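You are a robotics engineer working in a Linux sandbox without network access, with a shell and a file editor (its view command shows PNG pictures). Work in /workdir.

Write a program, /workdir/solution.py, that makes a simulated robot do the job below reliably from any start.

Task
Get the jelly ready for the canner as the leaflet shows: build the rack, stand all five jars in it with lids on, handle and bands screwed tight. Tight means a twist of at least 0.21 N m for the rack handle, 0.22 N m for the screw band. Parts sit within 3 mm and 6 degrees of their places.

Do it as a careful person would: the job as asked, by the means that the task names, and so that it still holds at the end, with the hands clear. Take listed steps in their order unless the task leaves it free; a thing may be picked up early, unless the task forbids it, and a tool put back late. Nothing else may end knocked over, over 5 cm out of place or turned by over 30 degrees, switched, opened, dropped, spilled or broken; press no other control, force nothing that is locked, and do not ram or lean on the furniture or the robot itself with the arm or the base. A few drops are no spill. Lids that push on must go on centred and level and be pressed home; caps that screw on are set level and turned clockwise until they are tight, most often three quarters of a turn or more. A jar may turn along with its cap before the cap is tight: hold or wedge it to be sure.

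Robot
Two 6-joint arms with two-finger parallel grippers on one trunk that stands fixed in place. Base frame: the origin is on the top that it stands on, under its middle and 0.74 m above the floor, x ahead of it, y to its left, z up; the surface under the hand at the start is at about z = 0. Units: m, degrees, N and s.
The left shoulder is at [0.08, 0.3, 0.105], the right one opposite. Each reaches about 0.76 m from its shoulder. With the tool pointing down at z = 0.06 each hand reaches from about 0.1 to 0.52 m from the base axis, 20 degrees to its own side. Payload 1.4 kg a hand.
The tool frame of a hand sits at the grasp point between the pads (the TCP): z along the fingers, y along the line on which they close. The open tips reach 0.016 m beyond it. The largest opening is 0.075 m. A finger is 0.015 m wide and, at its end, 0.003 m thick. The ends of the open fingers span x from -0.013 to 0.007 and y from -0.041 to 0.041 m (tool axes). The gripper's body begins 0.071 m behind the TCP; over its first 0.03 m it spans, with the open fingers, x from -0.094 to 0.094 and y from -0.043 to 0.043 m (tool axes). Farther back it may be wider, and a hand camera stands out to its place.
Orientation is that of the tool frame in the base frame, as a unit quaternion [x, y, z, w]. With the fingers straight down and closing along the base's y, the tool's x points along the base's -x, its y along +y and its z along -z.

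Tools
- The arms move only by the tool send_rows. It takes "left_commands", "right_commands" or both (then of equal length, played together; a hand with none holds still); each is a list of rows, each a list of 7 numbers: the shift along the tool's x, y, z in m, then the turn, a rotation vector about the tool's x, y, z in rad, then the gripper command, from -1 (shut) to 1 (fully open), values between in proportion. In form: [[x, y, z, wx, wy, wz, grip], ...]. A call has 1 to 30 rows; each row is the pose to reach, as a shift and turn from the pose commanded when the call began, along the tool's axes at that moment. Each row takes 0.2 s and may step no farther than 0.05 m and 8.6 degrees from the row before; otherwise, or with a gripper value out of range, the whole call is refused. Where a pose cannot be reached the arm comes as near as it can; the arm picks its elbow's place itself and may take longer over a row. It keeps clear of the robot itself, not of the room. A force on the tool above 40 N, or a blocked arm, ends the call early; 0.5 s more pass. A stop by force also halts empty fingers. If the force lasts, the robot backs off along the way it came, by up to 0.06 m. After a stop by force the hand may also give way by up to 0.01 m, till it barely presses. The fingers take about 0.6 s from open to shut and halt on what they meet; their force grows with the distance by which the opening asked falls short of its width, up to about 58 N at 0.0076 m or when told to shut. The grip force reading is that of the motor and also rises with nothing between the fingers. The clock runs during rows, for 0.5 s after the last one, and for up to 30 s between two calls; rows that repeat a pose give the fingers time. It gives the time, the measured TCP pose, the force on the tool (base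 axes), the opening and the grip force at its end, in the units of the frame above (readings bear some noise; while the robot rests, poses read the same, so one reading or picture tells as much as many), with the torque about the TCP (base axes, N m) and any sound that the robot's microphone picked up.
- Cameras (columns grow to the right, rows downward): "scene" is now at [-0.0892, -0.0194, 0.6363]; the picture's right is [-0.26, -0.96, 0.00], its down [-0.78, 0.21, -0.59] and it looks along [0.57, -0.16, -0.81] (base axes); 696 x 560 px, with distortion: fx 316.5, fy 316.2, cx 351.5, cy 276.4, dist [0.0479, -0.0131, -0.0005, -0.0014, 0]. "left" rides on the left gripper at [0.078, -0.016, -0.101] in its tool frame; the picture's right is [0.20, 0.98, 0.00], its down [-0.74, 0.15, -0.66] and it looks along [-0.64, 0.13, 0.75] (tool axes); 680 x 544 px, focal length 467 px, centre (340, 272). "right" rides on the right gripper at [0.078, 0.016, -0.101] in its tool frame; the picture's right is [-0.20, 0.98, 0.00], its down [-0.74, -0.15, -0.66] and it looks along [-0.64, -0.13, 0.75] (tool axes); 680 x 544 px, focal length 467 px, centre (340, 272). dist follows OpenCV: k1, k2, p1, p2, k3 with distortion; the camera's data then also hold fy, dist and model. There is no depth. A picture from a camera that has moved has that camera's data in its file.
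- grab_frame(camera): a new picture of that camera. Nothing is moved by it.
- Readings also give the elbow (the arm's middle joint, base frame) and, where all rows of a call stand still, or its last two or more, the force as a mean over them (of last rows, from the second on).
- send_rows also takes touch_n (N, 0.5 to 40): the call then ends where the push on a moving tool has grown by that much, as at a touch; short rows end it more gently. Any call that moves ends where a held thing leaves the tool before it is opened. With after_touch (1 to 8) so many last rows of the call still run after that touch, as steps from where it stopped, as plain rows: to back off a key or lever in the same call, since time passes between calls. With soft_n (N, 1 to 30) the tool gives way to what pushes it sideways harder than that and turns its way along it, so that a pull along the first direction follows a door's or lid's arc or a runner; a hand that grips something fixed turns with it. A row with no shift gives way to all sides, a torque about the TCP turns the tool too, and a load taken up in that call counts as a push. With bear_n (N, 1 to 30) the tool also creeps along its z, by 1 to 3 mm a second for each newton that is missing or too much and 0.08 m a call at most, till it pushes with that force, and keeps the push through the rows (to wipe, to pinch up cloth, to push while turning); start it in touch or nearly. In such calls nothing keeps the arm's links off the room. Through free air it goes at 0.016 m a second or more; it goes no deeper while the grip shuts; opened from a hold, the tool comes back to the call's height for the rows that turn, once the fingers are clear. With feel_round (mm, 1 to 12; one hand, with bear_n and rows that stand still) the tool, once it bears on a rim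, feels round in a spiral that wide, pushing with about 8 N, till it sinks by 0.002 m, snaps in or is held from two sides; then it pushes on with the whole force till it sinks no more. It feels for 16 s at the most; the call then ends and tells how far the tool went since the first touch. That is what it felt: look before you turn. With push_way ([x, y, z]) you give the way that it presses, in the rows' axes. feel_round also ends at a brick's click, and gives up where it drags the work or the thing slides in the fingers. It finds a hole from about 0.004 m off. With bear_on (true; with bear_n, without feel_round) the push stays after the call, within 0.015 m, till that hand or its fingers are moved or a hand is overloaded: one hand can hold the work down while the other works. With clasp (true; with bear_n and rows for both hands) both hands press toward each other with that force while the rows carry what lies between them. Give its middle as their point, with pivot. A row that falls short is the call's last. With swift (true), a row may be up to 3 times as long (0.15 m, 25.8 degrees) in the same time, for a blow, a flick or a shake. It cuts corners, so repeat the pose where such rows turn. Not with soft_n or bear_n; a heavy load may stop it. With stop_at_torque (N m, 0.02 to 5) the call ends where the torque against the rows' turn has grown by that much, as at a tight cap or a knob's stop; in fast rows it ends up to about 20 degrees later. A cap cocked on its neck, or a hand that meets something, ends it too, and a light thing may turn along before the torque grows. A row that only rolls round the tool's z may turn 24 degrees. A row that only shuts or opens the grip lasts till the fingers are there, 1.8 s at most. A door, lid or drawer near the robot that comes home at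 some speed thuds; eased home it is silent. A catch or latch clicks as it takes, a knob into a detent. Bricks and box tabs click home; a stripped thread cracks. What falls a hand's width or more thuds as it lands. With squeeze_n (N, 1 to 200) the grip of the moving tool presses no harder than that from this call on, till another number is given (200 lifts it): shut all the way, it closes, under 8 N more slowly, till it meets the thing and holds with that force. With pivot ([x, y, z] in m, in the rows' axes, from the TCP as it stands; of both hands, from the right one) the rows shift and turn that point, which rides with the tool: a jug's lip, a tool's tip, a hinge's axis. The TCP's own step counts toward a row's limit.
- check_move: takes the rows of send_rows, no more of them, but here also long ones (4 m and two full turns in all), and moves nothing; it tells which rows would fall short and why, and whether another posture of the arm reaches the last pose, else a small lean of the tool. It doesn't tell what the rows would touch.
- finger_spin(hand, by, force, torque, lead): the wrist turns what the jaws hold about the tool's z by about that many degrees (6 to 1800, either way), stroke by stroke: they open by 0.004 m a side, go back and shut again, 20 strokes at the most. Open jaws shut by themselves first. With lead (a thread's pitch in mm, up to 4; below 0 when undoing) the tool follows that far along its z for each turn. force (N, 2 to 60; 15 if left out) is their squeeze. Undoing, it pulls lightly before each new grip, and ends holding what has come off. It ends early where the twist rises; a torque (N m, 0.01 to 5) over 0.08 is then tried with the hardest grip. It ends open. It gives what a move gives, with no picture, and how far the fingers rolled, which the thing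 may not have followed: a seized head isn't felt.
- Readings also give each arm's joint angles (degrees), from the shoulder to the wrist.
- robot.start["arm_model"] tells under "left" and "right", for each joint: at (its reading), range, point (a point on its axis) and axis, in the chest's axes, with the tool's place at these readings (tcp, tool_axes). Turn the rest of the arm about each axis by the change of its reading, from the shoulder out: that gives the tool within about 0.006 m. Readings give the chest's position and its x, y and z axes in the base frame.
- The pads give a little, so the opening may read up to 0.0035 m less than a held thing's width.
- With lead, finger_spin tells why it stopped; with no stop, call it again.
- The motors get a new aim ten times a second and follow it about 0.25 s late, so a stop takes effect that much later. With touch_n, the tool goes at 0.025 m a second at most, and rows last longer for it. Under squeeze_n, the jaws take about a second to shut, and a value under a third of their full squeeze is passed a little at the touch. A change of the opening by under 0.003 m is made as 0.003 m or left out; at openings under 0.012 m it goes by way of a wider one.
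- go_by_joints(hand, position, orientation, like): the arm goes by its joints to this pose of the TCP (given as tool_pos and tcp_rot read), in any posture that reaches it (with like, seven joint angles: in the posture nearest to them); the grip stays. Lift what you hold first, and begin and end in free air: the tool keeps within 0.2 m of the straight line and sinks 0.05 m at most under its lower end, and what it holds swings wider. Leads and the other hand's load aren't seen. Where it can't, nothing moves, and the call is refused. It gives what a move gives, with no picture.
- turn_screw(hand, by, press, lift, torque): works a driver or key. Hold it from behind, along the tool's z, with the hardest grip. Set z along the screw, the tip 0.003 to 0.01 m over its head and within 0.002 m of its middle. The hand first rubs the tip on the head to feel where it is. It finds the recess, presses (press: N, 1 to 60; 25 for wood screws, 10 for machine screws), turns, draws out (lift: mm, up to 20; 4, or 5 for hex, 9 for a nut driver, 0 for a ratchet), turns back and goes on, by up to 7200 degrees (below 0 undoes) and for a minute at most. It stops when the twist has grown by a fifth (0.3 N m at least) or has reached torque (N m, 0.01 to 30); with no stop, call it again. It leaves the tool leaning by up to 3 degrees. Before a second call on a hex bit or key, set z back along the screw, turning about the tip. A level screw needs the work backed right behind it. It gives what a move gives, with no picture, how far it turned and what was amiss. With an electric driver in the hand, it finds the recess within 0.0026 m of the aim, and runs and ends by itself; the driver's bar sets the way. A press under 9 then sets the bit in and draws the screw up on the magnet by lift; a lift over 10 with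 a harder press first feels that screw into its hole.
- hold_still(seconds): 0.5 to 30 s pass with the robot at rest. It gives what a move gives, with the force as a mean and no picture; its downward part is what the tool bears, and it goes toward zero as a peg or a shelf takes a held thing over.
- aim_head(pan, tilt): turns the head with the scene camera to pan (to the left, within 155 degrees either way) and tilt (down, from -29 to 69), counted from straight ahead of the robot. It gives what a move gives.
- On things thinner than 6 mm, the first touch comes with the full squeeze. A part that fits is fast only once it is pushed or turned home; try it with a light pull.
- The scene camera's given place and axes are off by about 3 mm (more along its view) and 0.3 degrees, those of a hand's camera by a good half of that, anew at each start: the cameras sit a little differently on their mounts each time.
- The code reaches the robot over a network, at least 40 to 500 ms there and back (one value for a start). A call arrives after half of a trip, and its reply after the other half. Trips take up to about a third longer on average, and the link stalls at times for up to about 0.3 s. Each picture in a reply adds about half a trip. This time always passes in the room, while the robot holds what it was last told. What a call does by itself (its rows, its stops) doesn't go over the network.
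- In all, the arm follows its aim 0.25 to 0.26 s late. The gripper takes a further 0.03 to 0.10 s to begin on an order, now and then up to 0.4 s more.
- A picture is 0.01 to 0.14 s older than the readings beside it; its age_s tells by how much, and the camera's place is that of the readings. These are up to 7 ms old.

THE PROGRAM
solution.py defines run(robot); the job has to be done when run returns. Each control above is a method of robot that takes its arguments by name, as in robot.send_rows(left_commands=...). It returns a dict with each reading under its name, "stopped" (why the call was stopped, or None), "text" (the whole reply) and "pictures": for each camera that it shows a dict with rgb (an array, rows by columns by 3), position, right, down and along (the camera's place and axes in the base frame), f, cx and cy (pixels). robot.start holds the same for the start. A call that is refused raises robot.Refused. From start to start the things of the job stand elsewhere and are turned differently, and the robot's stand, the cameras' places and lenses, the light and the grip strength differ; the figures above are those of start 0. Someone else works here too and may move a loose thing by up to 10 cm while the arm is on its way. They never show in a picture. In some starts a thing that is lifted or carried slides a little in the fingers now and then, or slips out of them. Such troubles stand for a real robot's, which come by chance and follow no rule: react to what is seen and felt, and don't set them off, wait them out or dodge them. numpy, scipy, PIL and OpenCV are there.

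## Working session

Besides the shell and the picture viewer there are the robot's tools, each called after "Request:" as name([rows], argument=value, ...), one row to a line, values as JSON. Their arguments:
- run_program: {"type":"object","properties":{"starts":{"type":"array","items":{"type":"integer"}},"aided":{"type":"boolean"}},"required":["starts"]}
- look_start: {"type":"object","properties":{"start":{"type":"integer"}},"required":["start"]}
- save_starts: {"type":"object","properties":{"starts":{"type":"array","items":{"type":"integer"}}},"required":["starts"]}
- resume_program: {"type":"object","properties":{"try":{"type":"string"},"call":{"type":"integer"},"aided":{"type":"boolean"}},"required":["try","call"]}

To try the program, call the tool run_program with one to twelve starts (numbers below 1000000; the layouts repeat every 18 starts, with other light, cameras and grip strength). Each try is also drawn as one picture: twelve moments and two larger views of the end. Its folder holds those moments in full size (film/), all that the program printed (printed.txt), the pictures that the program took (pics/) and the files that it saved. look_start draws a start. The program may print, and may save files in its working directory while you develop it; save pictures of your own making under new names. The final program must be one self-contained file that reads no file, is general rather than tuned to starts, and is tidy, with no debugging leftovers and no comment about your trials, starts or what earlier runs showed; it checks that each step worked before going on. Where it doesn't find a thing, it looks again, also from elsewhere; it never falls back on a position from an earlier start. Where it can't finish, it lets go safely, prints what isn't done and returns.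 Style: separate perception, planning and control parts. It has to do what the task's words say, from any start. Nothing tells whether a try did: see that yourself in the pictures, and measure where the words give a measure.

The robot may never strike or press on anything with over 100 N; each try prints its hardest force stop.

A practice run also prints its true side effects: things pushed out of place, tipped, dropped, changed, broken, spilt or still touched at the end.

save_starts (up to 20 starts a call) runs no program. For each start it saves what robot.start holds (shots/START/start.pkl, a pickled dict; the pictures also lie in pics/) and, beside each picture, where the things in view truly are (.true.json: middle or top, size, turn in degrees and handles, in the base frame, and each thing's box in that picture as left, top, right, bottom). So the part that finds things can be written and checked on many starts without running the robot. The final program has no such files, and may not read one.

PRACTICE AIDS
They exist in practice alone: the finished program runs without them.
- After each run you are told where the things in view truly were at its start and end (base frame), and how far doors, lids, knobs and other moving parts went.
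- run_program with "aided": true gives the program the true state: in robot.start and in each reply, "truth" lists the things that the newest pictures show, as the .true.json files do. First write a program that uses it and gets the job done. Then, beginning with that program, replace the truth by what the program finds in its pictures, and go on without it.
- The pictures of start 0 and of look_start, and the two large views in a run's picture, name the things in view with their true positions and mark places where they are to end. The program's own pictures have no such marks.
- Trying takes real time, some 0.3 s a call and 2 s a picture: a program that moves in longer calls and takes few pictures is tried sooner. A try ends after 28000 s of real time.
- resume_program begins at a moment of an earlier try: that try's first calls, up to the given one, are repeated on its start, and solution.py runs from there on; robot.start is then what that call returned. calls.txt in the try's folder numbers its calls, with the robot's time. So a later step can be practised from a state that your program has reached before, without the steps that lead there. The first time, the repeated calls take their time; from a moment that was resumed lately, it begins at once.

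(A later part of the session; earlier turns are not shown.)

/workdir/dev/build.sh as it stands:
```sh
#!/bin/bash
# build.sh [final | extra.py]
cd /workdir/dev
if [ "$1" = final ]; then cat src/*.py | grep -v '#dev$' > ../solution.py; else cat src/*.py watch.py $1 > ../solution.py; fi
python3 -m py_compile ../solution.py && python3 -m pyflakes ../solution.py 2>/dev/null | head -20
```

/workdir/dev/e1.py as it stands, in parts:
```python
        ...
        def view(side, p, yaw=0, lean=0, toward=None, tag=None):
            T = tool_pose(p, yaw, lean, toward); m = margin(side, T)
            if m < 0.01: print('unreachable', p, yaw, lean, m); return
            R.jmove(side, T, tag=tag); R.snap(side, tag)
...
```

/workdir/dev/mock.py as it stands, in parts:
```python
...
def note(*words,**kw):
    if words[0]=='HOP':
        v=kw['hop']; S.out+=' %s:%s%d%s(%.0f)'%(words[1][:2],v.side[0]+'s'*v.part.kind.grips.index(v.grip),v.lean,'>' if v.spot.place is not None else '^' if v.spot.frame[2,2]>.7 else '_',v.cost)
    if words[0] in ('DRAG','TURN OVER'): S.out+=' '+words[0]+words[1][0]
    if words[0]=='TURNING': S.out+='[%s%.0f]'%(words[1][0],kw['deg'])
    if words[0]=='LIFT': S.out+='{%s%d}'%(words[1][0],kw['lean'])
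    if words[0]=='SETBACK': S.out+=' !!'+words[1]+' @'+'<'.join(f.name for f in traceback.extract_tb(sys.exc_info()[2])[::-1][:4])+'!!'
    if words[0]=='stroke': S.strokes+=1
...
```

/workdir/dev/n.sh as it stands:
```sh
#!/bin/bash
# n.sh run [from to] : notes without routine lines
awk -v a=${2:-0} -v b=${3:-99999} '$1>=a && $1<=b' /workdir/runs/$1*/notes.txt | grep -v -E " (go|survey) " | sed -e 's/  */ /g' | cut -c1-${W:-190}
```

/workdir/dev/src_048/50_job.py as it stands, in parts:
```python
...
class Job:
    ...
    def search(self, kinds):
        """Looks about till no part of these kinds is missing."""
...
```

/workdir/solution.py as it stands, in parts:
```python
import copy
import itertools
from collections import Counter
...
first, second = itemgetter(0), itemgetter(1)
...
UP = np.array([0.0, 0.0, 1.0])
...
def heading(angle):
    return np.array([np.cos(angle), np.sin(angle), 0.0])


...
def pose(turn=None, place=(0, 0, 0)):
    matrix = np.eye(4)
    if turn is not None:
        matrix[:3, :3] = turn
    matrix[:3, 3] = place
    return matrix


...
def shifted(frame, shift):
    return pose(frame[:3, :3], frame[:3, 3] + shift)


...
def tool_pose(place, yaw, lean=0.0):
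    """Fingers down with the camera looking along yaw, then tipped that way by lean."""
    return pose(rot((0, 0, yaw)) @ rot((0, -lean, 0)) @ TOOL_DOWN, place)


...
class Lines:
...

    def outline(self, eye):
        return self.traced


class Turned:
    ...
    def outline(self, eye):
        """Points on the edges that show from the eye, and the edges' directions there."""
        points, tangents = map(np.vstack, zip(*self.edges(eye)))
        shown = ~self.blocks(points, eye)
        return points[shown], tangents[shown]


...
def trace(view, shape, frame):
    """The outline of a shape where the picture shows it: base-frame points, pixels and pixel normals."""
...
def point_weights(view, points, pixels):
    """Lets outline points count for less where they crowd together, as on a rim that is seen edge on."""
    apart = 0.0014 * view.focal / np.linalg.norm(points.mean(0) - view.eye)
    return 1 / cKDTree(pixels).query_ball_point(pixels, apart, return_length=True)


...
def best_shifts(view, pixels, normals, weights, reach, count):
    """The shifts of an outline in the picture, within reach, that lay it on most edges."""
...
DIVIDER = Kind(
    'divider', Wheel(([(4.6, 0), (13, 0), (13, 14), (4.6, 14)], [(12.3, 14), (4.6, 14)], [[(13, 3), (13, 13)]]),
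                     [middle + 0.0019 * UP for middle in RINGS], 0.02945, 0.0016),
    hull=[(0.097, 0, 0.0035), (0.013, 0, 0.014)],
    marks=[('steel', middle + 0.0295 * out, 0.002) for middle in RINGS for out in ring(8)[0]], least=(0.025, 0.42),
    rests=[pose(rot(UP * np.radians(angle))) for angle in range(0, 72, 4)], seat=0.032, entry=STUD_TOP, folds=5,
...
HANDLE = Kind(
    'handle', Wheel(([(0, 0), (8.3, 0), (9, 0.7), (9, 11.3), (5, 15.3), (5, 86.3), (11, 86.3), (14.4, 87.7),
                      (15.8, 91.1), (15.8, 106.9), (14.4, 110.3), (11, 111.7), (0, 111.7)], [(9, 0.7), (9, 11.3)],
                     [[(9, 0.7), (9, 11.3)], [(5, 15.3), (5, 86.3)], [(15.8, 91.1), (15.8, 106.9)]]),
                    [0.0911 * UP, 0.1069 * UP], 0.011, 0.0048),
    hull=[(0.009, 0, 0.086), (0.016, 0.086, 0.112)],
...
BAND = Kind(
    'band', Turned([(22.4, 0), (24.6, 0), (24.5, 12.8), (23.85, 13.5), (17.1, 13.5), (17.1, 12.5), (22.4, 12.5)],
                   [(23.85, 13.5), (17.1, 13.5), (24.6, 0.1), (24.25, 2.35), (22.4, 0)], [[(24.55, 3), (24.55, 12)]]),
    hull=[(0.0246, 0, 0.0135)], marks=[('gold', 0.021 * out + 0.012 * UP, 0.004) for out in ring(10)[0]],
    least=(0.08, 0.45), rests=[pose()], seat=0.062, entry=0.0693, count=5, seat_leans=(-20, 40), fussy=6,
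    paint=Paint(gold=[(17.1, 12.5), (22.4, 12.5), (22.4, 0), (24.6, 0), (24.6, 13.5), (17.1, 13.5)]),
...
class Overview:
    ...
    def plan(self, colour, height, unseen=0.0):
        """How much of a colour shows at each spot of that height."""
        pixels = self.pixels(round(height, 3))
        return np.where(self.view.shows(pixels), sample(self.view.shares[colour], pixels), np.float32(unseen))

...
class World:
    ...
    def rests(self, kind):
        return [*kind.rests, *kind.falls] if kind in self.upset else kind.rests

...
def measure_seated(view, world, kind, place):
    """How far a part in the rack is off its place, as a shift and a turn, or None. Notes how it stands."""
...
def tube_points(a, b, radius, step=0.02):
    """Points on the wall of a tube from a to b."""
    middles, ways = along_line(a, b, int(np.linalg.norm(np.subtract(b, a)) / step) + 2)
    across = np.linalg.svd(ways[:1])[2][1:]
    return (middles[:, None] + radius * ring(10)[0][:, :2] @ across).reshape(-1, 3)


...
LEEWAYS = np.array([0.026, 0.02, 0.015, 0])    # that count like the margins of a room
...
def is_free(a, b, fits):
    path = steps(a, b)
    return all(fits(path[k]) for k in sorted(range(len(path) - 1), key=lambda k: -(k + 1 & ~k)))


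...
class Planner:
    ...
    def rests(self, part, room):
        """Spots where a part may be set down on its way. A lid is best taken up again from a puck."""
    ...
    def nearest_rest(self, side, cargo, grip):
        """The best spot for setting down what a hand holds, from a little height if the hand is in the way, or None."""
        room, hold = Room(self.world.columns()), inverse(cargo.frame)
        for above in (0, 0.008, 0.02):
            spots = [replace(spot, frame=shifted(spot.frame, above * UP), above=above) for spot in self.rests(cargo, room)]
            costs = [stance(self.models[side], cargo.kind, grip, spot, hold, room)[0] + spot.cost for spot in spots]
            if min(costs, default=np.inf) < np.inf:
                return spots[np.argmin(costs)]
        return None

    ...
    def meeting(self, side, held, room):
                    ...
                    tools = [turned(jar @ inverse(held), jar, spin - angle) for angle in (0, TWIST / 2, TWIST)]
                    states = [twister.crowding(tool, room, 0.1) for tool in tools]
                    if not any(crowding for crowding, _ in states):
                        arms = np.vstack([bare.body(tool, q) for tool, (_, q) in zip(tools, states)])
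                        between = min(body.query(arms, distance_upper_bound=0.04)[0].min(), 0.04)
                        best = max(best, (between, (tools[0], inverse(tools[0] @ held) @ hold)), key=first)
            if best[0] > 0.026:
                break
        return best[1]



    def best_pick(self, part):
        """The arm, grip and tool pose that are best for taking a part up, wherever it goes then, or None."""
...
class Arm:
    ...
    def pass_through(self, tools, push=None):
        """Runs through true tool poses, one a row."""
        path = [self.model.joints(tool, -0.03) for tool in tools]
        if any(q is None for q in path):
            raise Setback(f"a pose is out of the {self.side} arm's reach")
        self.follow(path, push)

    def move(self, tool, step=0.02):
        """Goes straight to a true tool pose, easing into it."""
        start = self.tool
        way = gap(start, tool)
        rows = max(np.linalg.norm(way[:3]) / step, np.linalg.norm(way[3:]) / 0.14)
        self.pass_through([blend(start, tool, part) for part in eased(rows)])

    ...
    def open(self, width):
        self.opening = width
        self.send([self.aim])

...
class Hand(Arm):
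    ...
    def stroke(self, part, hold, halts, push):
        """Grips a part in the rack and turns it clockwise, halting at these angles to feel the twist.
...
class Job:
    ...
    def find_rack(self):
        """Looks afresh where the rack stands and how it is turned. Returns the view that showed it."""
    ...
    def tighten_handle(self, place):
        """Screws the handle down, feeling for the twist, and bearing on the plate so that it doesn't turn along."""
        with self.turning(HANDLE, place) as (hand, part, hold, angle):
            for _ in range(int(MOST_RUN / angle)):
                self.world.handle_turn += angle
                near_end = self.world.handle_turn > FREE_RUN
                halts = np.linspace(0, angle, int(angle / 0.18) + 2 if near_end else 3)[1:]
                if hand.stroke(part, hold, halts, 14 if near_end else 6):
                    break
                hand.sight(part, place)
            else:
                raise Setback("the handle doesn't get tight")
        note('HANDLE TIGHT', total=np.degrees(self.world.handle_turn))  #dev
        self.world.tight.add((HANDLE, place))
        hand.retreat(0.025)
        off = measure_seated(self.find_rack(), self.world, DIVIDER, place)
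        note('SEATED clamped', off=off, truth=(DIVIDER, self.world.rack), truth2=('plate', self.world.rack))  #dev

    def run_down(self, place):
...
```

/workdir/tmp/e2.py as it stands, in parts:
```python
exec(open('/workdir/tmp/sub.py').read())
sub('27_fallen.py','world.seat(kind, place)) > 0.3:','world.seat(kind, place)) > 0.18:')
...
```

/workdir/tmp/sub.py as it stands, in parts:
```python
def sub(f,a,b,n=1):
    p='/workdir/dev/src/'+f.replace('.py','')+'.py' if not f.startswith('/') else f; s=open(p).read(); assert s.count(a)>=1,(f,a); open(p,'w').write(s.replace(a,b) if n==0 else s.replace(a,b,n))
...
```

```bash
cd /workdir; cat dev/src/22_hand.py dev/src/24_survey.py dev/src/30_room.py
```

```text
# ---------------------------------------------------------------------------
# Perception: the hand in its own camera
# ---------------------------------------------------------------------------

# The hand's build in tool axes, in mm. A finger's y counts outward from its pad.
FINGER_EDGE = np.array([(9.8, 30.7, -50.7), (6, 7.4, -12.1), (5.8, 2.6, 15.8), (5.3, 0, 15.4),
                        (-5.4, 0.1, 15.4), (-17.9, 0.1, 1.5), (-49.2, 2.2, -33.2)]) / 1000
FINGER_LEVELS = np.array([(15.5, -5.5, 5.7, 2.6), (1.5, -18, 6, 6.5), (-12, -30, 6.3, 10.5), (-33, -50, 7, 17),
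                          (-45, -68, 7, 21), (-50, -91, 7, 23), (-66, -91, 7, 23)]) / 1000    # z, x from, x to, thickness
FINGERTIP = np.array([0, 0, 0.0155])
PALM = np.array([(x, y, z) for x in (-94, 6) for y in (-43, 43) for z in (-62, -86)]) / 1000


def finger_slices(width):
    """For each finger, its cross sections from tip to root as four corners each."""
    return np.array([[[(x, sign * (width / 2 + y), z) for x, y in ((low, 0), (high, 0), (high, thick), (low, thick))]
                      for z, low, high, thick in FINGER_LEVELS] for sign in (-1, 1)])


def hide_hand(view, tool, width):
    for finger in finger_slices(width):
        for piece in zip(finger, finger[1:]):
            view.hide(apply(tool, np.vstack(piece)))
    view.hide(apply(tool, PALM * (1, 1.8, 1)))


def find_mount(side, views):
    """Where a hand's camera truly sits, from the open fingers in pictures with differing backgrounds."""
    mount = camera_mount(side)
    view = views[0].copy()
    view.frame, view.hidden = mount, np.zeros_like(view.hidden)
    view.slopes = np.median([other.slopes for other in views], 0)
    guesses = [pose(place=mount[:3, 2] * depth) for depth in (-0.004, 0, 0.004)]
    fingers = [(FINGER_EDGE + (0, FULL_OPENING / 2, 0)) * (1, sign, 1) for sign in (-1, 1)]
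    edges = Lines(edge for corners in fingers for edge in zip(corners, corners[1:], (12, 14, 3, 6, 10, 12)))
    frame, fit = fit_outline(view, edges, guesses, np.full(6, 0.003), 0.005)
    return inverse(frame) @ mount if fit > 0.55 else None


# ---------------------------------------------------------------------------
# Perception: the table as the head camera shows it
# ---------------------------------------------------------------------------

MAT_TOP = 0.008
MAT_CORNERS = np.array([(-0.15, -0.136, 0), (0.15, -0.136, 0), (0.15, 0.136, 0), (-0.15, 0.136, 0)])
STRIP_CORNERS = np.array([(-0.15, 0.185, 0), (0.17, 0.185, 0), (0.17, 0.4, 0), (-0.15, 0.4, 0)])    # from a mat's middle
LEAFLET_CORNERS = np.array([(0.13, 0.209, 0.22), (0, 0.209, 0.003), (0, -0.209, 0.003), (0.13, -0.209, 0.22)])
MAT = Lines((MAT_CORNERS[k - 1], MAT_CORNERS[k], 40) for k in range(4))
LEAFLET = Lines((LEAFLET_CORNERS[k], LEAFLET_CORNERS[k + 1], 40) for k in range(3))
LEVEL = np.array([0.01, 0.01, 1e-4, 1e-4, 1e-4, 0.04])    # spread of a thing that can only slide and turn


class Overview:
    """A picture from the head, redrawn as plans of the table: one for each colour and height."""

    CELL = 0.0025
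    GRID = np.stack(np.meshgrid(np.arange(-0.04, 0.72, CELL), np.arange(-0.85, 0.85, CELL), [0.0], indexing='ij'),
                    -1)[:, :, 0]

    def __init__(self, view):
        self.view = view
        self.pixels = lru_cache(4)(lambda height: view.project(Overview.GRID + height * UP).astype(np.float32))

    def plan(self, colour, height, unseen=0.0):
        """How much of a colour shows at each spot of that height."""
        pixels = self.pixels(round(height, 3))
        return np.where(self.view.shows(pixels), sample(self.view.shares[colour], pixels), np.float32(unseen))

    def patch(self, colour, height, length, width, ahead=0.0):
        """A colour's mean share in a rectangle round each spot, or round a spot that lies farther ahead."""
        mean = cv2.blur(self.plan(colour, height, unseen=0.4), (round(width / self.CELL), round(length / self.CELL)))
        return np.roll(mean, -round(ahead / self.CELL), 0)

    def peaks(self, score, apart, count):
        """The cells of the highest scores that are not too near each other."""
        size = 2 * round(apart / self.CELL) + 1
        cells = np.argwhere((score == cv2.dilate(score, np.ones((size, size), np.uint8))) & (score > 0.01))
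        return [tuple(cell) for cell in cells[np.argsort(-score[tuple(cells.T)])[:count]]]

    def best_fits(self, shape, score, height, count):
        fits = [fit_outline(self.view, shape, [pose(place=self.GRID[cell] + height * UP)], LEVEL, 0.01)
                for cell in self.peaks(score, 0.08, count)]
        return [frame for frame, fit in sorted(fits, key=second, reverse=True) if fit > 0.35]

    def find_mats(self):
        score = self.patch('mat', MAT_TOP, 0.3, 0.27) - self.patch('mat', MAT_TOP, 0.34, 0.31)
        return self.best_fits(MAT, score * (score > 0.06), MAT_TOP, 2)

    def find_leaflet(self):
        score = (self.patch('steel', 0.017, 0.02, 0.42, 0.01) - self.patch('steel', 0, 0.02, 0.42, -0.01)
                 - 0.6 * self.patch('steel', 0.017, 0.02, 0.48, 0.01))
        score[-20:] = 0
        return self.best_fits(LEAFLET, score, 0, 1)

    def find_plate(self):
        score = self.patch('steel', PLATE_TOP, 0.17, 0.17) - 1.3 * self.patch('steel', PLATE_TOP, 0.27, 0.27)
        return self.best_fits(PLATE, score, 0, 3)[:1]

    def candidates(self, kind, rests, zone, count):
        """Poses within the zone at which a kind's marks show best, each with how well they do."""
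        @cache
        def contrast(colour, height, size):
            plan = self.plan(colour, height)
            near, far = (cv2.GaussianBlur(plan, (0, 0), sigma / self.CELL) for sigma in (0.7 * size, 2.5 * size))
            return near - 1.2 * far

        def score(rest):
            by_colour = {}
            for colour, point, size in kind.marks:
                x, y, z = apply(rest, point)
                plan, cells = contrast(colour, round(z + MAT_TOP / 2, 3), size), np.rint(np.divide((x, y), self.CELL))
                by_colour.setdefault(colour, []).append(np.roll(plan, -cells.astype(int), (0, 1)))
            means = np.maximum([np.mean(plans, 0) for plans in by_colour.values()], 0)
            return means.prod(0) ** (1 / len(means)) * zone

        best, which = np.zeros(zone.shape), np.zeros(zone.shape, int)
        for k, scores in enumerate(map(score, rests)):
            best, which = np.maximum(best, scores), np.where(scores > best, k, which)
        return [(shifted(rests[which[cell]], self.GRID[cell]), best[cell]) for cell in self.peaks(best, 0.03, count)]


def hide_robot(view, arms):
    """Masks the mast, the arms and the plates that they stand on."""
    view.hide(tube_points((0, 0, -0.02), (0, 0, 0.06), 0.06))
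    view.hide(tube_points((0, 0, 0), (-0.12, 0, 0.45), 0.028))
    for arm in arms:
        view.hide(BASES[arm.side] + box_points((-0.04, -0.105, 0), (0.04, 0.105, 0.01), 1))
        for link, points in zip(arm.model.links(arm.q), (COLUMN, UPPER_ARM, FOREARM, WRIST)):
            view.hide(apply(link, points))
        view.hide(apply(arm.tool, hand_points(arm.side, FULL_OPENING)))


# ---------------------------------------------------------------------------
# Planning: free space and routes through it
# ---------------------------------------------------------------------------

def box_points(low, high, step=0.009):
    """Points on the faces of a box."""
    ticks = [np.linspace(a, b, int(abs(b - a) / step) + 2) for a, b in zip(low, high)]
    points = np.stack(np.meshgrid(*ticks), -1).reshape(-1, 3)
    return points[np.any((points == low) | (points == high), axis=1)]


def tube_points(a, b, radius, step=0.02):
    """Points on the wall of a tube from a to b."""
    middles, ways = along_line(a, b, int(np.linalg.norm(np.subtract(b, a)) / step) + 2)
    across = np.linalg.svd(ways[:1])[2][1:]
    return (middles[:, None] + radius * ring(10)[0][:, :2] @ across).reshape(-1, 3)


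@cache
def hand_points(side, width):
    """Points on the hand's skin, in tool axes."""
    pieces = [box_points(PALM.min(0), PALM.max(0), 0.012),
              apply(camera_mount(side), box_points((-0.0115, -0.0115, -0.023), (0.0115, 0.0115, 0))),
              tube_points((0.08, 0, -0.11), (-0.02, 0, -0.114), 0.007, 0.012),
              tube_points((-0.044, 0, -0.086), (-0.044, 0, -0.2), 0.031), tube_points((-0.08, 0, -0.086), (-0.08, 0, -0.11), 0.018)]
    for z in np.linspace(0.0155, -0.066, 16):
        low, high, thick = (np.interp(-z, -FINGER_LEVELS[:, 0], FINGER_LEVELS[:, k]) for k in (1, 2, 3))
        for y in (width / 2, width / 2 + thick):
            line = np.linspace((low, y, z), (high, y, z), int((high - low) / 0.008) + 2)
            pieces += [line, line * (1, -1, 1)]
    return np.vstack(pieces)


COLUMN = tube_points((0, 0, 0), (0, 0, 0.14), 0.055)
UPPER_ARM = tube_points((0.02, 0, 0.09), (0.02, 0, 0.39), 0.05)
FOREARM = np.vstack([tube_points((0.06, 0, 0.425), (0.28, 0, 0.429), 0.04),
                     tube_points((0.02, -0.05, 0.369), (0.02, 0.05, 0.369), 0.05)])
WRIST = np.vstack([tube_points((0.24, 0, 0.355), (0.37, 0, 0.355), 0.034),
                   tube_points((0.265, -0.045, 0.429), (0.265, 0.045, 0.429), 0.036)])


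LEEWAYS = np.array([0.026, 0.02, 0.015, 0])    # that count like the margins of a room
CHANCE = np.random.default_rng(0)
LEVERS = np.array([0.35, 0.35, 0.3, 0.22, 0.2, 0.1])    # m that the hand moves for a radian of each joint
REACH_MARKS = np.array([(0, 0, 0.02), (0.1, 0, -0.1), (-0.1, 0.05, -0.06), (-0.1, -0.05, -0.06)])


def travel(a, b):
    """How far the hand's outermost corners move from one pose to another."""
    return np.linalg.norm(apply(a, REACH_MARKS) - apply(b, REACH_MARKS), axis=1).max()


def backed(tool, back, up=0.0):
    return shifted(tool, up * UP - back * tool[:3, 2])


@cache
def palm_points(side):
    """Points on the hand behind its fingers, in tool axes."""
    points = hand_points(side, 0.056)
    return points[points[:, 2] < -0.045][::2]


def box_distance(points, low, high):
    return np.linalg.norm(points - np.clip(points, low, high), axis=1).min()


def leeway(side, read):
    """How much nearer to the arms' feet and upper arms a hand could at best come before the robot halts it."""
    links = link_frames(side, read)
    points = np.vstack([apply(links[5] @ pose(TOOL_DOWN, HOME_TCP), palm_points(side)), apply(links[3], WRIST)])
    uppers = apply(inverse(links[1]), points) - (0.02, 0, 0), points - BASES[opposite(side)]
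    return min(*(box_distance(upper, (0, 0, 0.1), (0, 0, 0.37)) - 0.045 for upper in uppers),
               *(box_distance(points - base, (0, -0.05, 0), (0, 0.05, 0.07)) - 0.052 for base in BASES.values()))


class Room:
    """The height of whatever stands on each spot of the table, with everything grown by several margins."""

    MARGINS = (0.014, 0.008, 0.003, 0.0)
    CELL = 0.002
    CORNER = np.array([-0.5, -0.9])
    SHAPE = np.array([900, 650])

    def __init__(self, columns, bodies=None):
        """A column is a ground outline, a radius round that and a height. Bodies are points on the other arm."""
        self.bodies = None if bodies is None else cKDTree(bodies)
        self.tops = np.empty((len(self.MARGINS), *self.SHAPE), np.float32)
        for top, margin in zip(self.tops, self.MARGINS):
            top[:] = 0.3 * margin
            for outline, radius, height in sorted(columns, key=lambda column: column[2]):
                cells = np.round((np.reshape(outline, (-1, 3))[:, :2] - self.CORNER) / self.CELL * 8).astype(np.int32)
                level = height + margin * (1 if height > 0.02 else 0.3)
                cv2.fillConvexPoly(top, cells, level, shift=3)
                cv2.polylines(top, [cells[np.r_[:len(cells), 0]]], False, level,
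                              max(1, round(2 * (radius + margin) / self.CELL)), shift=3)

    def cells(self, points):
        cells = ((points[..., :2] - self.CORNER) / self.CELL + 0.5).astype(int)
        return np.clip(cells[..., 1], 0, self.SHAPE[0] - 1), np.clip(cells[..., 0], 0, self.SHAPE[1] - 1)

    def clearance(self, points, level):
        """How far each point is from anything that stands higher than this level."""
        free = cv2.distanceTransform((self.tops[-1] < level + 1e-3).view(np.uint8), cv2.DIST_L2, 5)
        return free[self.cells(points)] * self.CELL

    def crowding(self, points):
        """How many of the margins these points break."""
        rows, columns = self.cells(points)
        broken = int(np.sum(np.any(points[:, 2] <= self.tops[:, rows, columns], axis=1)))
        if self.bodies is not None and broken < len(self.MARGINS):
            nearest = self.bodies.query(points[::2], distance_upper_bound=0.03)[0].min()
            broken = max(broken, int(np.sum(nearest < np.add(self.MARGINS, 0.008))))
        return broken


class Mover:
    """An arm with a certain opening and cargo (a part in tool axes), for asking where it may be."""

    def __init__(self, model, width, cargo=None, looking=False):
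        """If it is looking, the line from its camera to the fingers has to be free, too."""
        self.model, self.side, self.cargo = model, model.side, cargo
        self.points = hand_points(self.side, round(width, 3))
        if looking:
            self.points = np.vstack([self.points, np.linspace(model.mount[:3, 3], (0, 0, 0.03), 21)[1:13]])
        if cargo:
            self.points = np.vstack([self.points, hull_points(cargo.kind, cargo.frame)])

    def body(self, tool, q):
        links = self.model.links(q)
        return np.vstack([apply(tool, self.points), apply(links[2], FOREARM), apply(links[3], WRIST)])

    def crowding(self, tool, room, margin=0.03):
        """How many of the room's margins the arm breaks in this pose, and its joints; infinitely many out of reach."""
        if (q := self.model.joints(tool, margin)) is None:
            return np.inf, None
        broken = room.crowding(self.body(tool, q))
        if broken < len(room.MARGINS) and min(distance(tool[:3, 3], base) for base in BASES.values()) < 0.28:
            broken = max(broken, int(np.sum(leeway(self.side, q - self.model.offset) < LEEWAYS)))
        return broken, q

    def cleared(self, tool, room):
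        """This pose, or the first one above it that is free if the arm seems to touch something there."""
        poses = (backed(tool, 0, rise) for rise in np.arange(0, 0.06, 0.01))
        return next((raised for raised in poses if self.crowding(raised, room, -0.1)[0] < len(room.MARGINS)), tool)

    def route(self, start, goal, room):
        """A free way between two poses, as wide of things as may be: the joints at its corners, or None."""
        out = self.cleared(start, room)
        ends = [(end, *self.crowding(end, room, -0.1)) for end in (out, goal)]
        if any(q is None for _, _, q in ends):
            return None
        lowest = min(start[2, 3], goal[2, 3], 0.08) - 0.012
        steepest = self.cargo and max(map(self.tilt, (start, goal)))

        def fits(q):
            tool = self.model.tool(q)
            if tool[2, 3] < lowest or self.cargo and self.tilt(tool) > steepest + sway * self.cargo.kind.tilt:
                return False
            crowding, solved = self.crowding(tool, room, -0.1)
            allowed = max(usual, *(min(tight, 3) - int(travel(tool, end) / 0.03) for end, tight, _ in ends))
            return crowding <= allowed and abs(solved[0] - q[0]) < 0.01 and self.wrist_radius(tool) > 0.04

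        limits = JOINT_LOW + self.model.offset + 0.05, JOINT_HIGH + self.model.offset - 0.05
        for usual, sway, tries in ((0, 1, 200), (0, 2.5, 200), (1, 2.5, 250), (2, 3, 1200)):
            if corners := find_way(ends[0][2], ends[1][2], limits, fits, tries):
                rise = [self.crowding(start, room, -0.1)[1]] if out[2, 3] > start[2, 3] else []
                return rise + straighten(corners, fits)
        return None

    def tilt(self, tool):
        return np.arccos(np.clip((tool @ self.cargo.frame)[2, 2], -1, 1))

    def wrist_radius(self, tool):
        return distance(apply(tool, WRIST_CENTRE), BASES[self.side])


def span(a, b):
    """About how far the hand moves between two joint positions."""
    return np.linalg.norm((b - a) * LEVERS, axis=-1)


def steps(a, b):
    return np.linspace(a, b, int(span(a, b) / 0.008) + 2)[1:]


def is_free(a, b, fits):
    path = steps(a, b)
    return all(fits(path[k]) for k in sorted(range(len(path) - 1), key=lambda k: -(k + 1 & ~k)))


def find_way(start, goal, limits, fits, tries):
    """Grows a tree of free straight moves from either end, toward random aims and each other, till they meet."""
    if is_free(start, goal, fits):
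        return [start, goal]
    trees = [[start]], [[goal]]
    for count in range(tries):
        aim = np.clip(start + (goal - start) * CHANCE.uniform(-0.2, 1.2, 6) + CHANCE.normal(0, 0.3, 6), *limits)
        chains = {}
        for end in (count % 2, 1 - count % 2):
            chain = trees[end][span(np.array([chain[-1] for chain in trees[end]]), aim).argmin()]
            if reached := list(itertools.takewhile(fits, steps(chain[-1], aim))):
                trees[end].extend(chain + [q] for q in reached[::-4])
                chain = chain + reached[-1:]
            chains[end], aim = chain, chain[-1]
        if span(chains[0][-1], chains[1][-1]) < 1e-6:
            return chains[0] + chains[1][-2::-1]
    return None


def straighten(corners, fits):
    """Shortens a way by going, from either end in turn, straight to the farthest point that can be reached."""
    for _ in range(4 if len(corners) > 2 else 0):
        points = [corners[0], *itertools.chain(*(steps(a, b)[::-3][::-1] for a, b in zip(corners, corners[1:])))]
        reached = [0]
        while (here := reached[-1]) < len(points) - 1:
            farther = range(len(points) - 1, here + 1, -1)
            reached.append(next((k for k in farther if is_free(points[here], points[k], fits)), here + 1))
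        corners = [points[k] for k in reached[::-1]]
    return corners
```

```bash
cd /workdir; for f in dev/src/*.py; do grep -nv '#dev$' $f | awk -v f=$(basename $f) '{l=$0; sub(/^[0-9]+:/,"",l); if (length(l)>120) print f":"$0}'; done; cat tmp/sub.py
```

```text
21_fit.py:253:        for shift in best_shifts(view, pixels, normals, point_weights(view, points, pixels), min(search * scale, 70), 3):
22_hand.py:9:                          (-45, -68, 7, 21), (-50, -91, 7, 23), (-66, -91, 7, 23)]) / 1000    # z, x from, x to, thickness
23_parts.py:103:    'lid', Turned([(0, -2), (16.5, -2), (16.5, 0), (22, 0), (22, 1.3), (0, 1.3)], [(22, 1.3), (22, 0), (8, 1.3), (16.5, -2)]),
24_survey.py:7:STRIP_CORNERS = np.array([(-0.15, 0.185, 0), (0.17, 0.185, 0), (0.17, 0.4, 0), (-0.15, 0.4, 0)])    # from a mat's middle
25_world.py:11:        self.ghosts, self.pardoned = [], []    # parts that were not where they seemed to be; those given a second chance
25_world.py:117:        """Notes that a part has left the fingers. Over an open place of the rack it has most likely fallen into that."""
25_world.py:189:            cloth = cv2.morphologyEx((overview.plan('cloth', 0.08) > 0.7).view(np.uint8), cv2.MORPH_OPEN, np.ones((7, 7)))
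25_world.py:254:        """Rates a part that shows by its colours. One that can be examined counts, as doubtful, even if it fits badly."""
26_close.py:186:    return kind is HANDLE or np.hypot(off[0], off[1]) < 0.006 and off[2] < (0.0065 if kind is BAND else 0.005) and not askew
27_fallen.py:31:    """The points near a middle round which the views agree best in showing the rim of a lid, which is grey like the rack."""
27_fallen.py:59:    """Sets of poses that a part near a middle may have. Over the rack, a jar has most likely fallen into an open place."""
27_fallen.py:104:        clear = sorted(clear, key=lambda view: len(trace(view, kind.shape, pose(place=spot - kind.paint.middle))[0]))[-5:]
30_room.py:25:              tube_points((-0.044, 0, -0.086), (-0.044, 0, -0.2), 0.031), tube_points((-0.08, 0, -0.086), (-0.08, 0, -0.11), 0.018)]
31_plan.py:113:            tools = (tool_pose(base + (radius + more) * heading(swing) + height * UP, swing + turn * outward, lean + more)
31_plan.py:121:    for turn, back, height, lean in ((0, 0.14, 0.17, 10), (-55, 0.08, 0.16, 12), (-30, 0.04, 0.15, 25), (0, 0.18, 0.21, 25),
31_plan.py:173:            spots = [replace(spot, frame=shifted(spot.frame, above * UP), above=above) for spot in self.rests(cargo, room)]
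31_plan.py:193:                    found[side, grip, lean, phase] = cost + spot.cost + slant ** 2 + self.shunned[kind, side, lean], tool
31_plan.py:300:        for x, z, yaw, spin, half in itertools.product((0.22, 0.28, 0.34), (0.2, 0.27), (65, 90, 115), range(0, 360, 30), (0, 180)):
41_hand.py:192:        self.pass_through([shifted(start, part * (shift - max(drop, 0) * UP)) for part in np.linspace(0, 1, 16)], -3 * UP)
41_hand.py:287:        """Lowers the band over its lid, near side first if it is tipped. Returns whether it has sunk onto the thread."""
41_hand.py:370:        """Turns the band of a jar whose glass the other hand holds, by one stroke. Returns whether both feel it tight."""
def sub(f,a,b,n=1):
    p='/workdir/dev/src/'+f.replace('.py','')+'.py' if not f.startswith('/') else f; s=open(p).read(); assert s.count(a)>=1,(f,a); open(p,'w').write(s.replace(a,b) if n==0 else s.replace(a,b,n))
def between(f,a,b,new):
    p='/workdir/dev/src/'+f.replace('.py','')+'.py' if not f.startswith('/') else f; s=open(p).read(); i=s.index(a); j=s.index(b,i+1) if b else len(s); open(p,'w').write(s[:i]+new+s[j:])
```

```bash
cd /workdir; cat > tmp/e3.py <<'E'
exec(open('/workdir/tmp/sub.py').read())
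sub('00_head','import copy\n','''"""Builds a canning rack, stands five jars of jelly in it and seals them with lids and screw bands.

Perception   finds the parts by their colours with the head's camera, and fits their outlines in close looks with
             the hands' cameras. The holes in the rack plate serve to calibrate both arms.
Planning     chooses the arm, the grasp and any resting spots for each part, and free routes between poses.
Control      leads the soft joints, puts parts in by sight and feel, and screws till the twist is felt.
The job      takes the leaflet's steps in their order, checks each, and makes good what has gone wrong.

Poses are 4 x 4 matrices in the base frame, in metres and radians unless something else is said.
"""

import copy
''')
sub('21_fit','''        for shift in best_shifts(view, pixels, normals, point_weights(view, points, pixels), min(search * scale, 70), 3):
''','''        weights = point_weights(view, points, pixels)
        for shift in best_shifts(view, pixels, normals, weights, min(search * scale, 70), 3):
''')
sub('21_fit','''    def outline(self, eye):
        return self.traced''','''    def outline(self, _eye):
        return self.traced''')
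sub('22_hand','''(-66, -91, 7, 23)]) / 1000    # z, x from, x to, thickness''','''(-66, -91, 7, 23)]) / 1000''')
sub('22_hand','''# The hand's build in tool axes, in mm. A finger's y counts outward from its pad.''','''# The hand's build in tool axes, in mm. A finger's y counts outward from its pad; its levels give z, the least
# and the greatest x there, and its thickness.''')
sub('23_parts','''(0, 1.3)], [(22, 1.3), (22, 0), (8, 1.3), (16.5, -2)]),''','''(0, 1.3)],
                  [(22, 1.3), (22, 0), (8, 1.3), (16.5, -2)]),''')
sub('24_survey','''(-0.15, 0.4, 0)])    # from a mat's middle''','''(-0.15, 0.4, 0)])    # beside a mat''')
sub('25_world','''    # parts that were not where they seemed to be; those given a second chance''','''    # parts not found where they seemed to be; those given a second chance''')
sub('25_world','''Over an open place of the rack it has most likely fallen into that.''','''Over an open place it has most likely fallen into that.''')
sub('25_world','''            cloth = cv2.morphologyEx((overview.plan('cloth', 0.08) > 0.7).view(np.uint8), cv2.MORPH_OPEN, np.ones((7, 7)))
''','''            cloth = (overview.plan('cloth', 0.08) > 0.7).view(np.uint8)
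            cloth = cv2.morphologyEx(cloth, cv2.MORPH_OPEN, np.ones((7, 7)))
''')
sub('25_world','''One that can be examined counts, as doubtful, even if it fits badly.''','''One that fits badly counts as doubtful if it can be examined.''')
sub('26_close','''    return kind is HANDLE or np.hypot(off[0], off[1]) < 0.006 and off[2] < (0.0065 if kind is BAND else 0.005) and not askew
''','''    home = np.hypot(off[0], off[1]) < 0.006 and off[2] < (0.0065 if kind is BAND else 0.005)
    return kind is HANDLE or home and not askew
''')
sub('27_fallen','''the rim of a lid, which is grey like the rack.''','''the rim of a grey lid.''')
sub('27_fallen','''Over the rack, a jar has most likely fallen into an open place.''','''A jar has most likely fallen into an open place.''')
sub('27_fallen','''        clear = sorted(clear, key=lambda view: len(trace(view, kind.shape, pose(place=spot - kind.paint.middle))[0]))[-5:]
''','''        upright = pose(place=spot - kind.paint.middle)
        clear = sorted(clear, key=lambda view: len(trace(view, kind.shape, upright)[0]))[-5:]
''')
sub('30_room','''0.031), tube_points((-0.08''','''0.031),
              tube_points((-0.08''')
sub('31_plan','''            tools = (tool_pose(base + (radius + more) * heading(swing) + height * UP, swing + turn * outward, lean + more)
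''','''            yaw = swing + turn * outward
            tools = (tool_pose(base + (radius + more) * heading(swing) + height * UP, yaw, lean + more)
''')
sub('31_plan','''(-30, 0.04, 0.15, 25), (0, 0.18, 0.21, 25),
                                     (30, 0.04, 0.15, 25), (55, 0.08, 0.16, 12), (0, 0.08, 0.14, 5)):''','''(-30, 0.04, 0.15, 25),
                                     (0, 0.18, 0.21, 25), (30, 0.04, 0.15, 25), (55, 0.08, 0.16, 12),
                                     (0, 0.08, 0.14, 5)):''')
sub('31_plan','''        for above in (0, 0.008, 0.02):
            spots = [replace(spot, frame=shifted(spot.frame, above * UP), above=above) for spot in self.rests(cargo, room)]
''','''        rests = self.rests(cargo, room)
        for above in (0, 0.008, 0.02):
            spots = [replace(spot, frame=shifted(spot.frame, above * UP), above=above) for spot in rests]
''')
sub('31_plan','''                    found[side, grip, lean, phase] = cost + spot.cost + slant ** 2 + self.shunned[kind, side, lean], tool
''','''                    cost += spot.cost + slant ** 2 + self.shunned[kind, side, lean]
                    found[side, grip, lean, phase] = cost, tool
''')
sub('31_plan','''(65, 90, 115), range(0, 360, 30), (0, 180)):''','''(65, 90, 115),
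                                                       range(0, 360, 30), (0, 180)):''')
sub('31_plan','''        return best[1]



    def best_pick''','''        return best[1]

    def best_pick''')
sub('41_hand','''        start = self.tool
        self.pass_through([shifted(start, part * (shift - max(drop, 0) * UP)) for part in np.linspace(0, 1, 16)], -3 * UP)
''','''        start, way = self.tool, shift - max(drop, 0) * UP
        self.pass_through([shifted(start, part * way) for part in np.linspace(0, 1, 16)], -3 * UP)
''')
sub('41_hand','''Returns whether it has sunk onto the thread.''','''Returns whether it is on the thread.''')
sub('41_hand','''Turns the band of a jar whose glass the other hand holds, by one stroke. Returns whether both feel it tight.''','''Gives the band one stroke while the other hand holds the glass. Returns whether both feel it tight.''')
sub('30_room','''0.036)])


LEEWAYS''','''0.036)])

LEEWAYS''')
sub('30_room','''-(k + 1 & ~k)''','''-((k + 1) & ~k)''')
sub('30_room','''def is_free(a, b, fits):
''','''def is_free(a, b, fits):
    """Whether every step of a straight move fits, trying steps that lie far apart first."""
''')
E
python3 tmp/e3.py; dev/build.sh final; python3 dev/lint.py; python3 -m pycodestyle --max-line-length=120 solution.py 2>/dev/null | head; awk 'length>120' solution.py | wc -l; wc -l solution.py; grep -c "note(\|watch" solution.py; python3 - <<'E'
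import re
s=open('/workdir/solution.py').read()
print(len(re.findall(r'\n\n\n\n',s)), [m.start() for m in re.finditer(r'\n\n\n    def',s)])
E
dev/build.sh; timeout 500 python3 dev/mock.py 0.04 0 2 2>&1 | tail -12 | cut -c1-200
```

```text
unused globals []
unused local outline {'_eye'}
unused local tighten_handle {'off'}
long lines []
0
3172 solution.py
0
0 []
Setback: the handle has slipped.
Setback: the lid has slipped.
Setback: the lid has slipped.
Setback: the sealed jar has slipped.
The rack is built and all five jars are sealed.
0  sp:r10>(1) di:r0>(1) ha:rs-60^(10) ha:r10>(0) <dropin handle> !!the handle has slipped @see_cargo<aim_at<offer<put_in!! exam6 ha:r15>(0)[r170] ja:l40>(2) ja:r30>(2) ja:r40>(2) ja:r40>(4) ja:l10^(3)
The rack is built and all five jars are sealed.
2  sp:r0>(1) di:r0>(1) ha:r20>(0)[r150] ja:l-10>(1) ja:r40>(2) ja:l-20>(2) ja:l10^(3) ja:r0>(0) ja:l10^(3) ja:r0>(0) li:r10>(0) li:l-10>(1) li:r20>(2) li:r40>(6) li:l0^(3) li:r10>(0) ba:r0>(0)[r90]{r0
```

```bash
cd /workdir; for r in runs/04[678]_start*; do b=$(basename $r); W=200 dev/n.sh $b | grep "SEATED clamped" | awk -v b=$b '{$1=$2=$3=$4=$5=""; print b $0}'; done | python3 -c "
import sys,re
for l in sys.stdin:
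    m=re.search(r'off=\((.*)\|(.*)\)',l); y=re.findall(r' y(-?\d+)',l)
    print(l.split()[0], m.group(0) if m else None, 'true', round((int(y[0])-int(y[1])+36)%72-36) if len(y)==2 else y)
"
```

```text
046_start128 off=(0.0 -0.2 -0.2|0.0 0.3 0.3) true 0
046_start130 off=(-0.3 -0.3 1.0|-0.3 0.1 -0.1) true 0
046_start131 off=(-0.8 0.8 1.0|0.3 0.0 -0.4) true -1
046_start132 off=(0.0 -0.2 1.5|0.2 -0.1 -0.1) true 0
046_start133 off=(0.2 -0.4 0.8|-0.1 -0.1 -0.7) true 0
046_start134 off=(-0.3 0.5 1.0|0.2 0.1 0.3) true 0
046_start135 off=(0.3 -0.2 0.6|-0.3 0.3 0.3) true -1
046_start137 off=(0.3 -0.9 -0.1|-0.5 0.1 -0.6) true -1
046_start138 off=(-0.5 0.7 0.6|0.3 -0.0 0.2) true 0
046_start139 off=(-0.4 0.1 0.6|-0.5 -0.4 2.2) true 2
047_start129 off=(-0.3 -0.7 1.2|0.1 0.2 -1.0) true -1
047_start130 off=(-0.5 -0.2 0.7|-0.4 0.3 0.0) true 0
047_start132 off=(0.5 0.3 1.1|0.0 -0.2 -0.2) true 0
047_start134 off=(-0.2 0.8 0.9|0.1 -0.2 0.2) true 0
047_start135 off=(-0.1 -1.1 0.4|-0.3 0.1 -0.4) true 0
047_start140 off=(0.0 0.1 1.1|-0.2 -0.0 -0.7) true -1
047_start141 off=(0.6 -0.7 1.3|-0.3 0.2 0.2) true 0
047_start142 off=(-0.9 0.6 1.3|0.2 -0.1 -0.6) true -1
047_start143 off=(0.2 0.3 1.0|0.2 -0.2 -0.7) true -1
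047_start144 off=(0.1 0.3 1.1|0.1 -0.2 -0.4) true -1
047_start145 off=(-1.0 -0.3 1.5|0.2 0.1 -0.5) true 0
048_start146 off=(0.1 -0.5 0.9|-0.2 0.1 -0.1) true 0
048_start147 off=(-0.7 -0.5 1.5|0.3 0.2 1.2) true 1
048_start148 off=(-0.3 -0.1 1.1|0.0 0.2 -0.1) true -1
048_start149 off=(-0.9 0.8 0.9|0.1 -0.0 -0.6) true -1
048_start150 off=(0.5 0.6 0.4|0.0 -0.7 -0.1) true -1
048_start151 off=(-0.5 -0.7 1.0|-0.1 0.2 -0.3) true 0
048_start152 off=(0.1 -0.0 1.2|0.3 -0.0 -0.0) true -1
048_start153 off=(0.6 0.1 1.0|-0.1 -0.3 -0.2) true -1
048_start154 off=(0.4 -0.6 0.6|-0.4 0.0 0.2) true 0
048_start155 off=(-0.7 -0.4 1.0|0.1 -0.0 -0.2) true 0
048_start156 off=(0.1 1.2 0.8|0.3 -0.1 0.2) true 0
048_start157 off=(-0.4 0.6 0.6|-0.0 0.4 -0.3) true -1
```

```bash
cd /workdir; cat > tmp/e4.py <<'E'
exec(open('/workdir/tmp/sub.py').read())
sub('50_job','''        off = measure_seated(self.find_rack(), self.world, DIVIDER, place)
        note('SEATED clamped', off=off, truth=(DIVIDER, self.world.rack), truth2=('plate', self.world.rack))  #dev
''','''        measure_seated(self.find_rack(), self.world, DIVIDER, place)
''')
E
python3 tmp/e4.py; rm -rf dev/src_049; cp -r dev/src dev/src_049; dev/build.sh inject.py; tail -24 solution.py | head -5
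```

```text
_follow = Arm.follow
def follow(self, path, push=None):
    cargo = getattr(self, 'cargo', None)
    if cargo and push is None and all(arm.opening for arm in self.link.arms if arm is not self):
        if not hasattr(Watch, 'due'):
```

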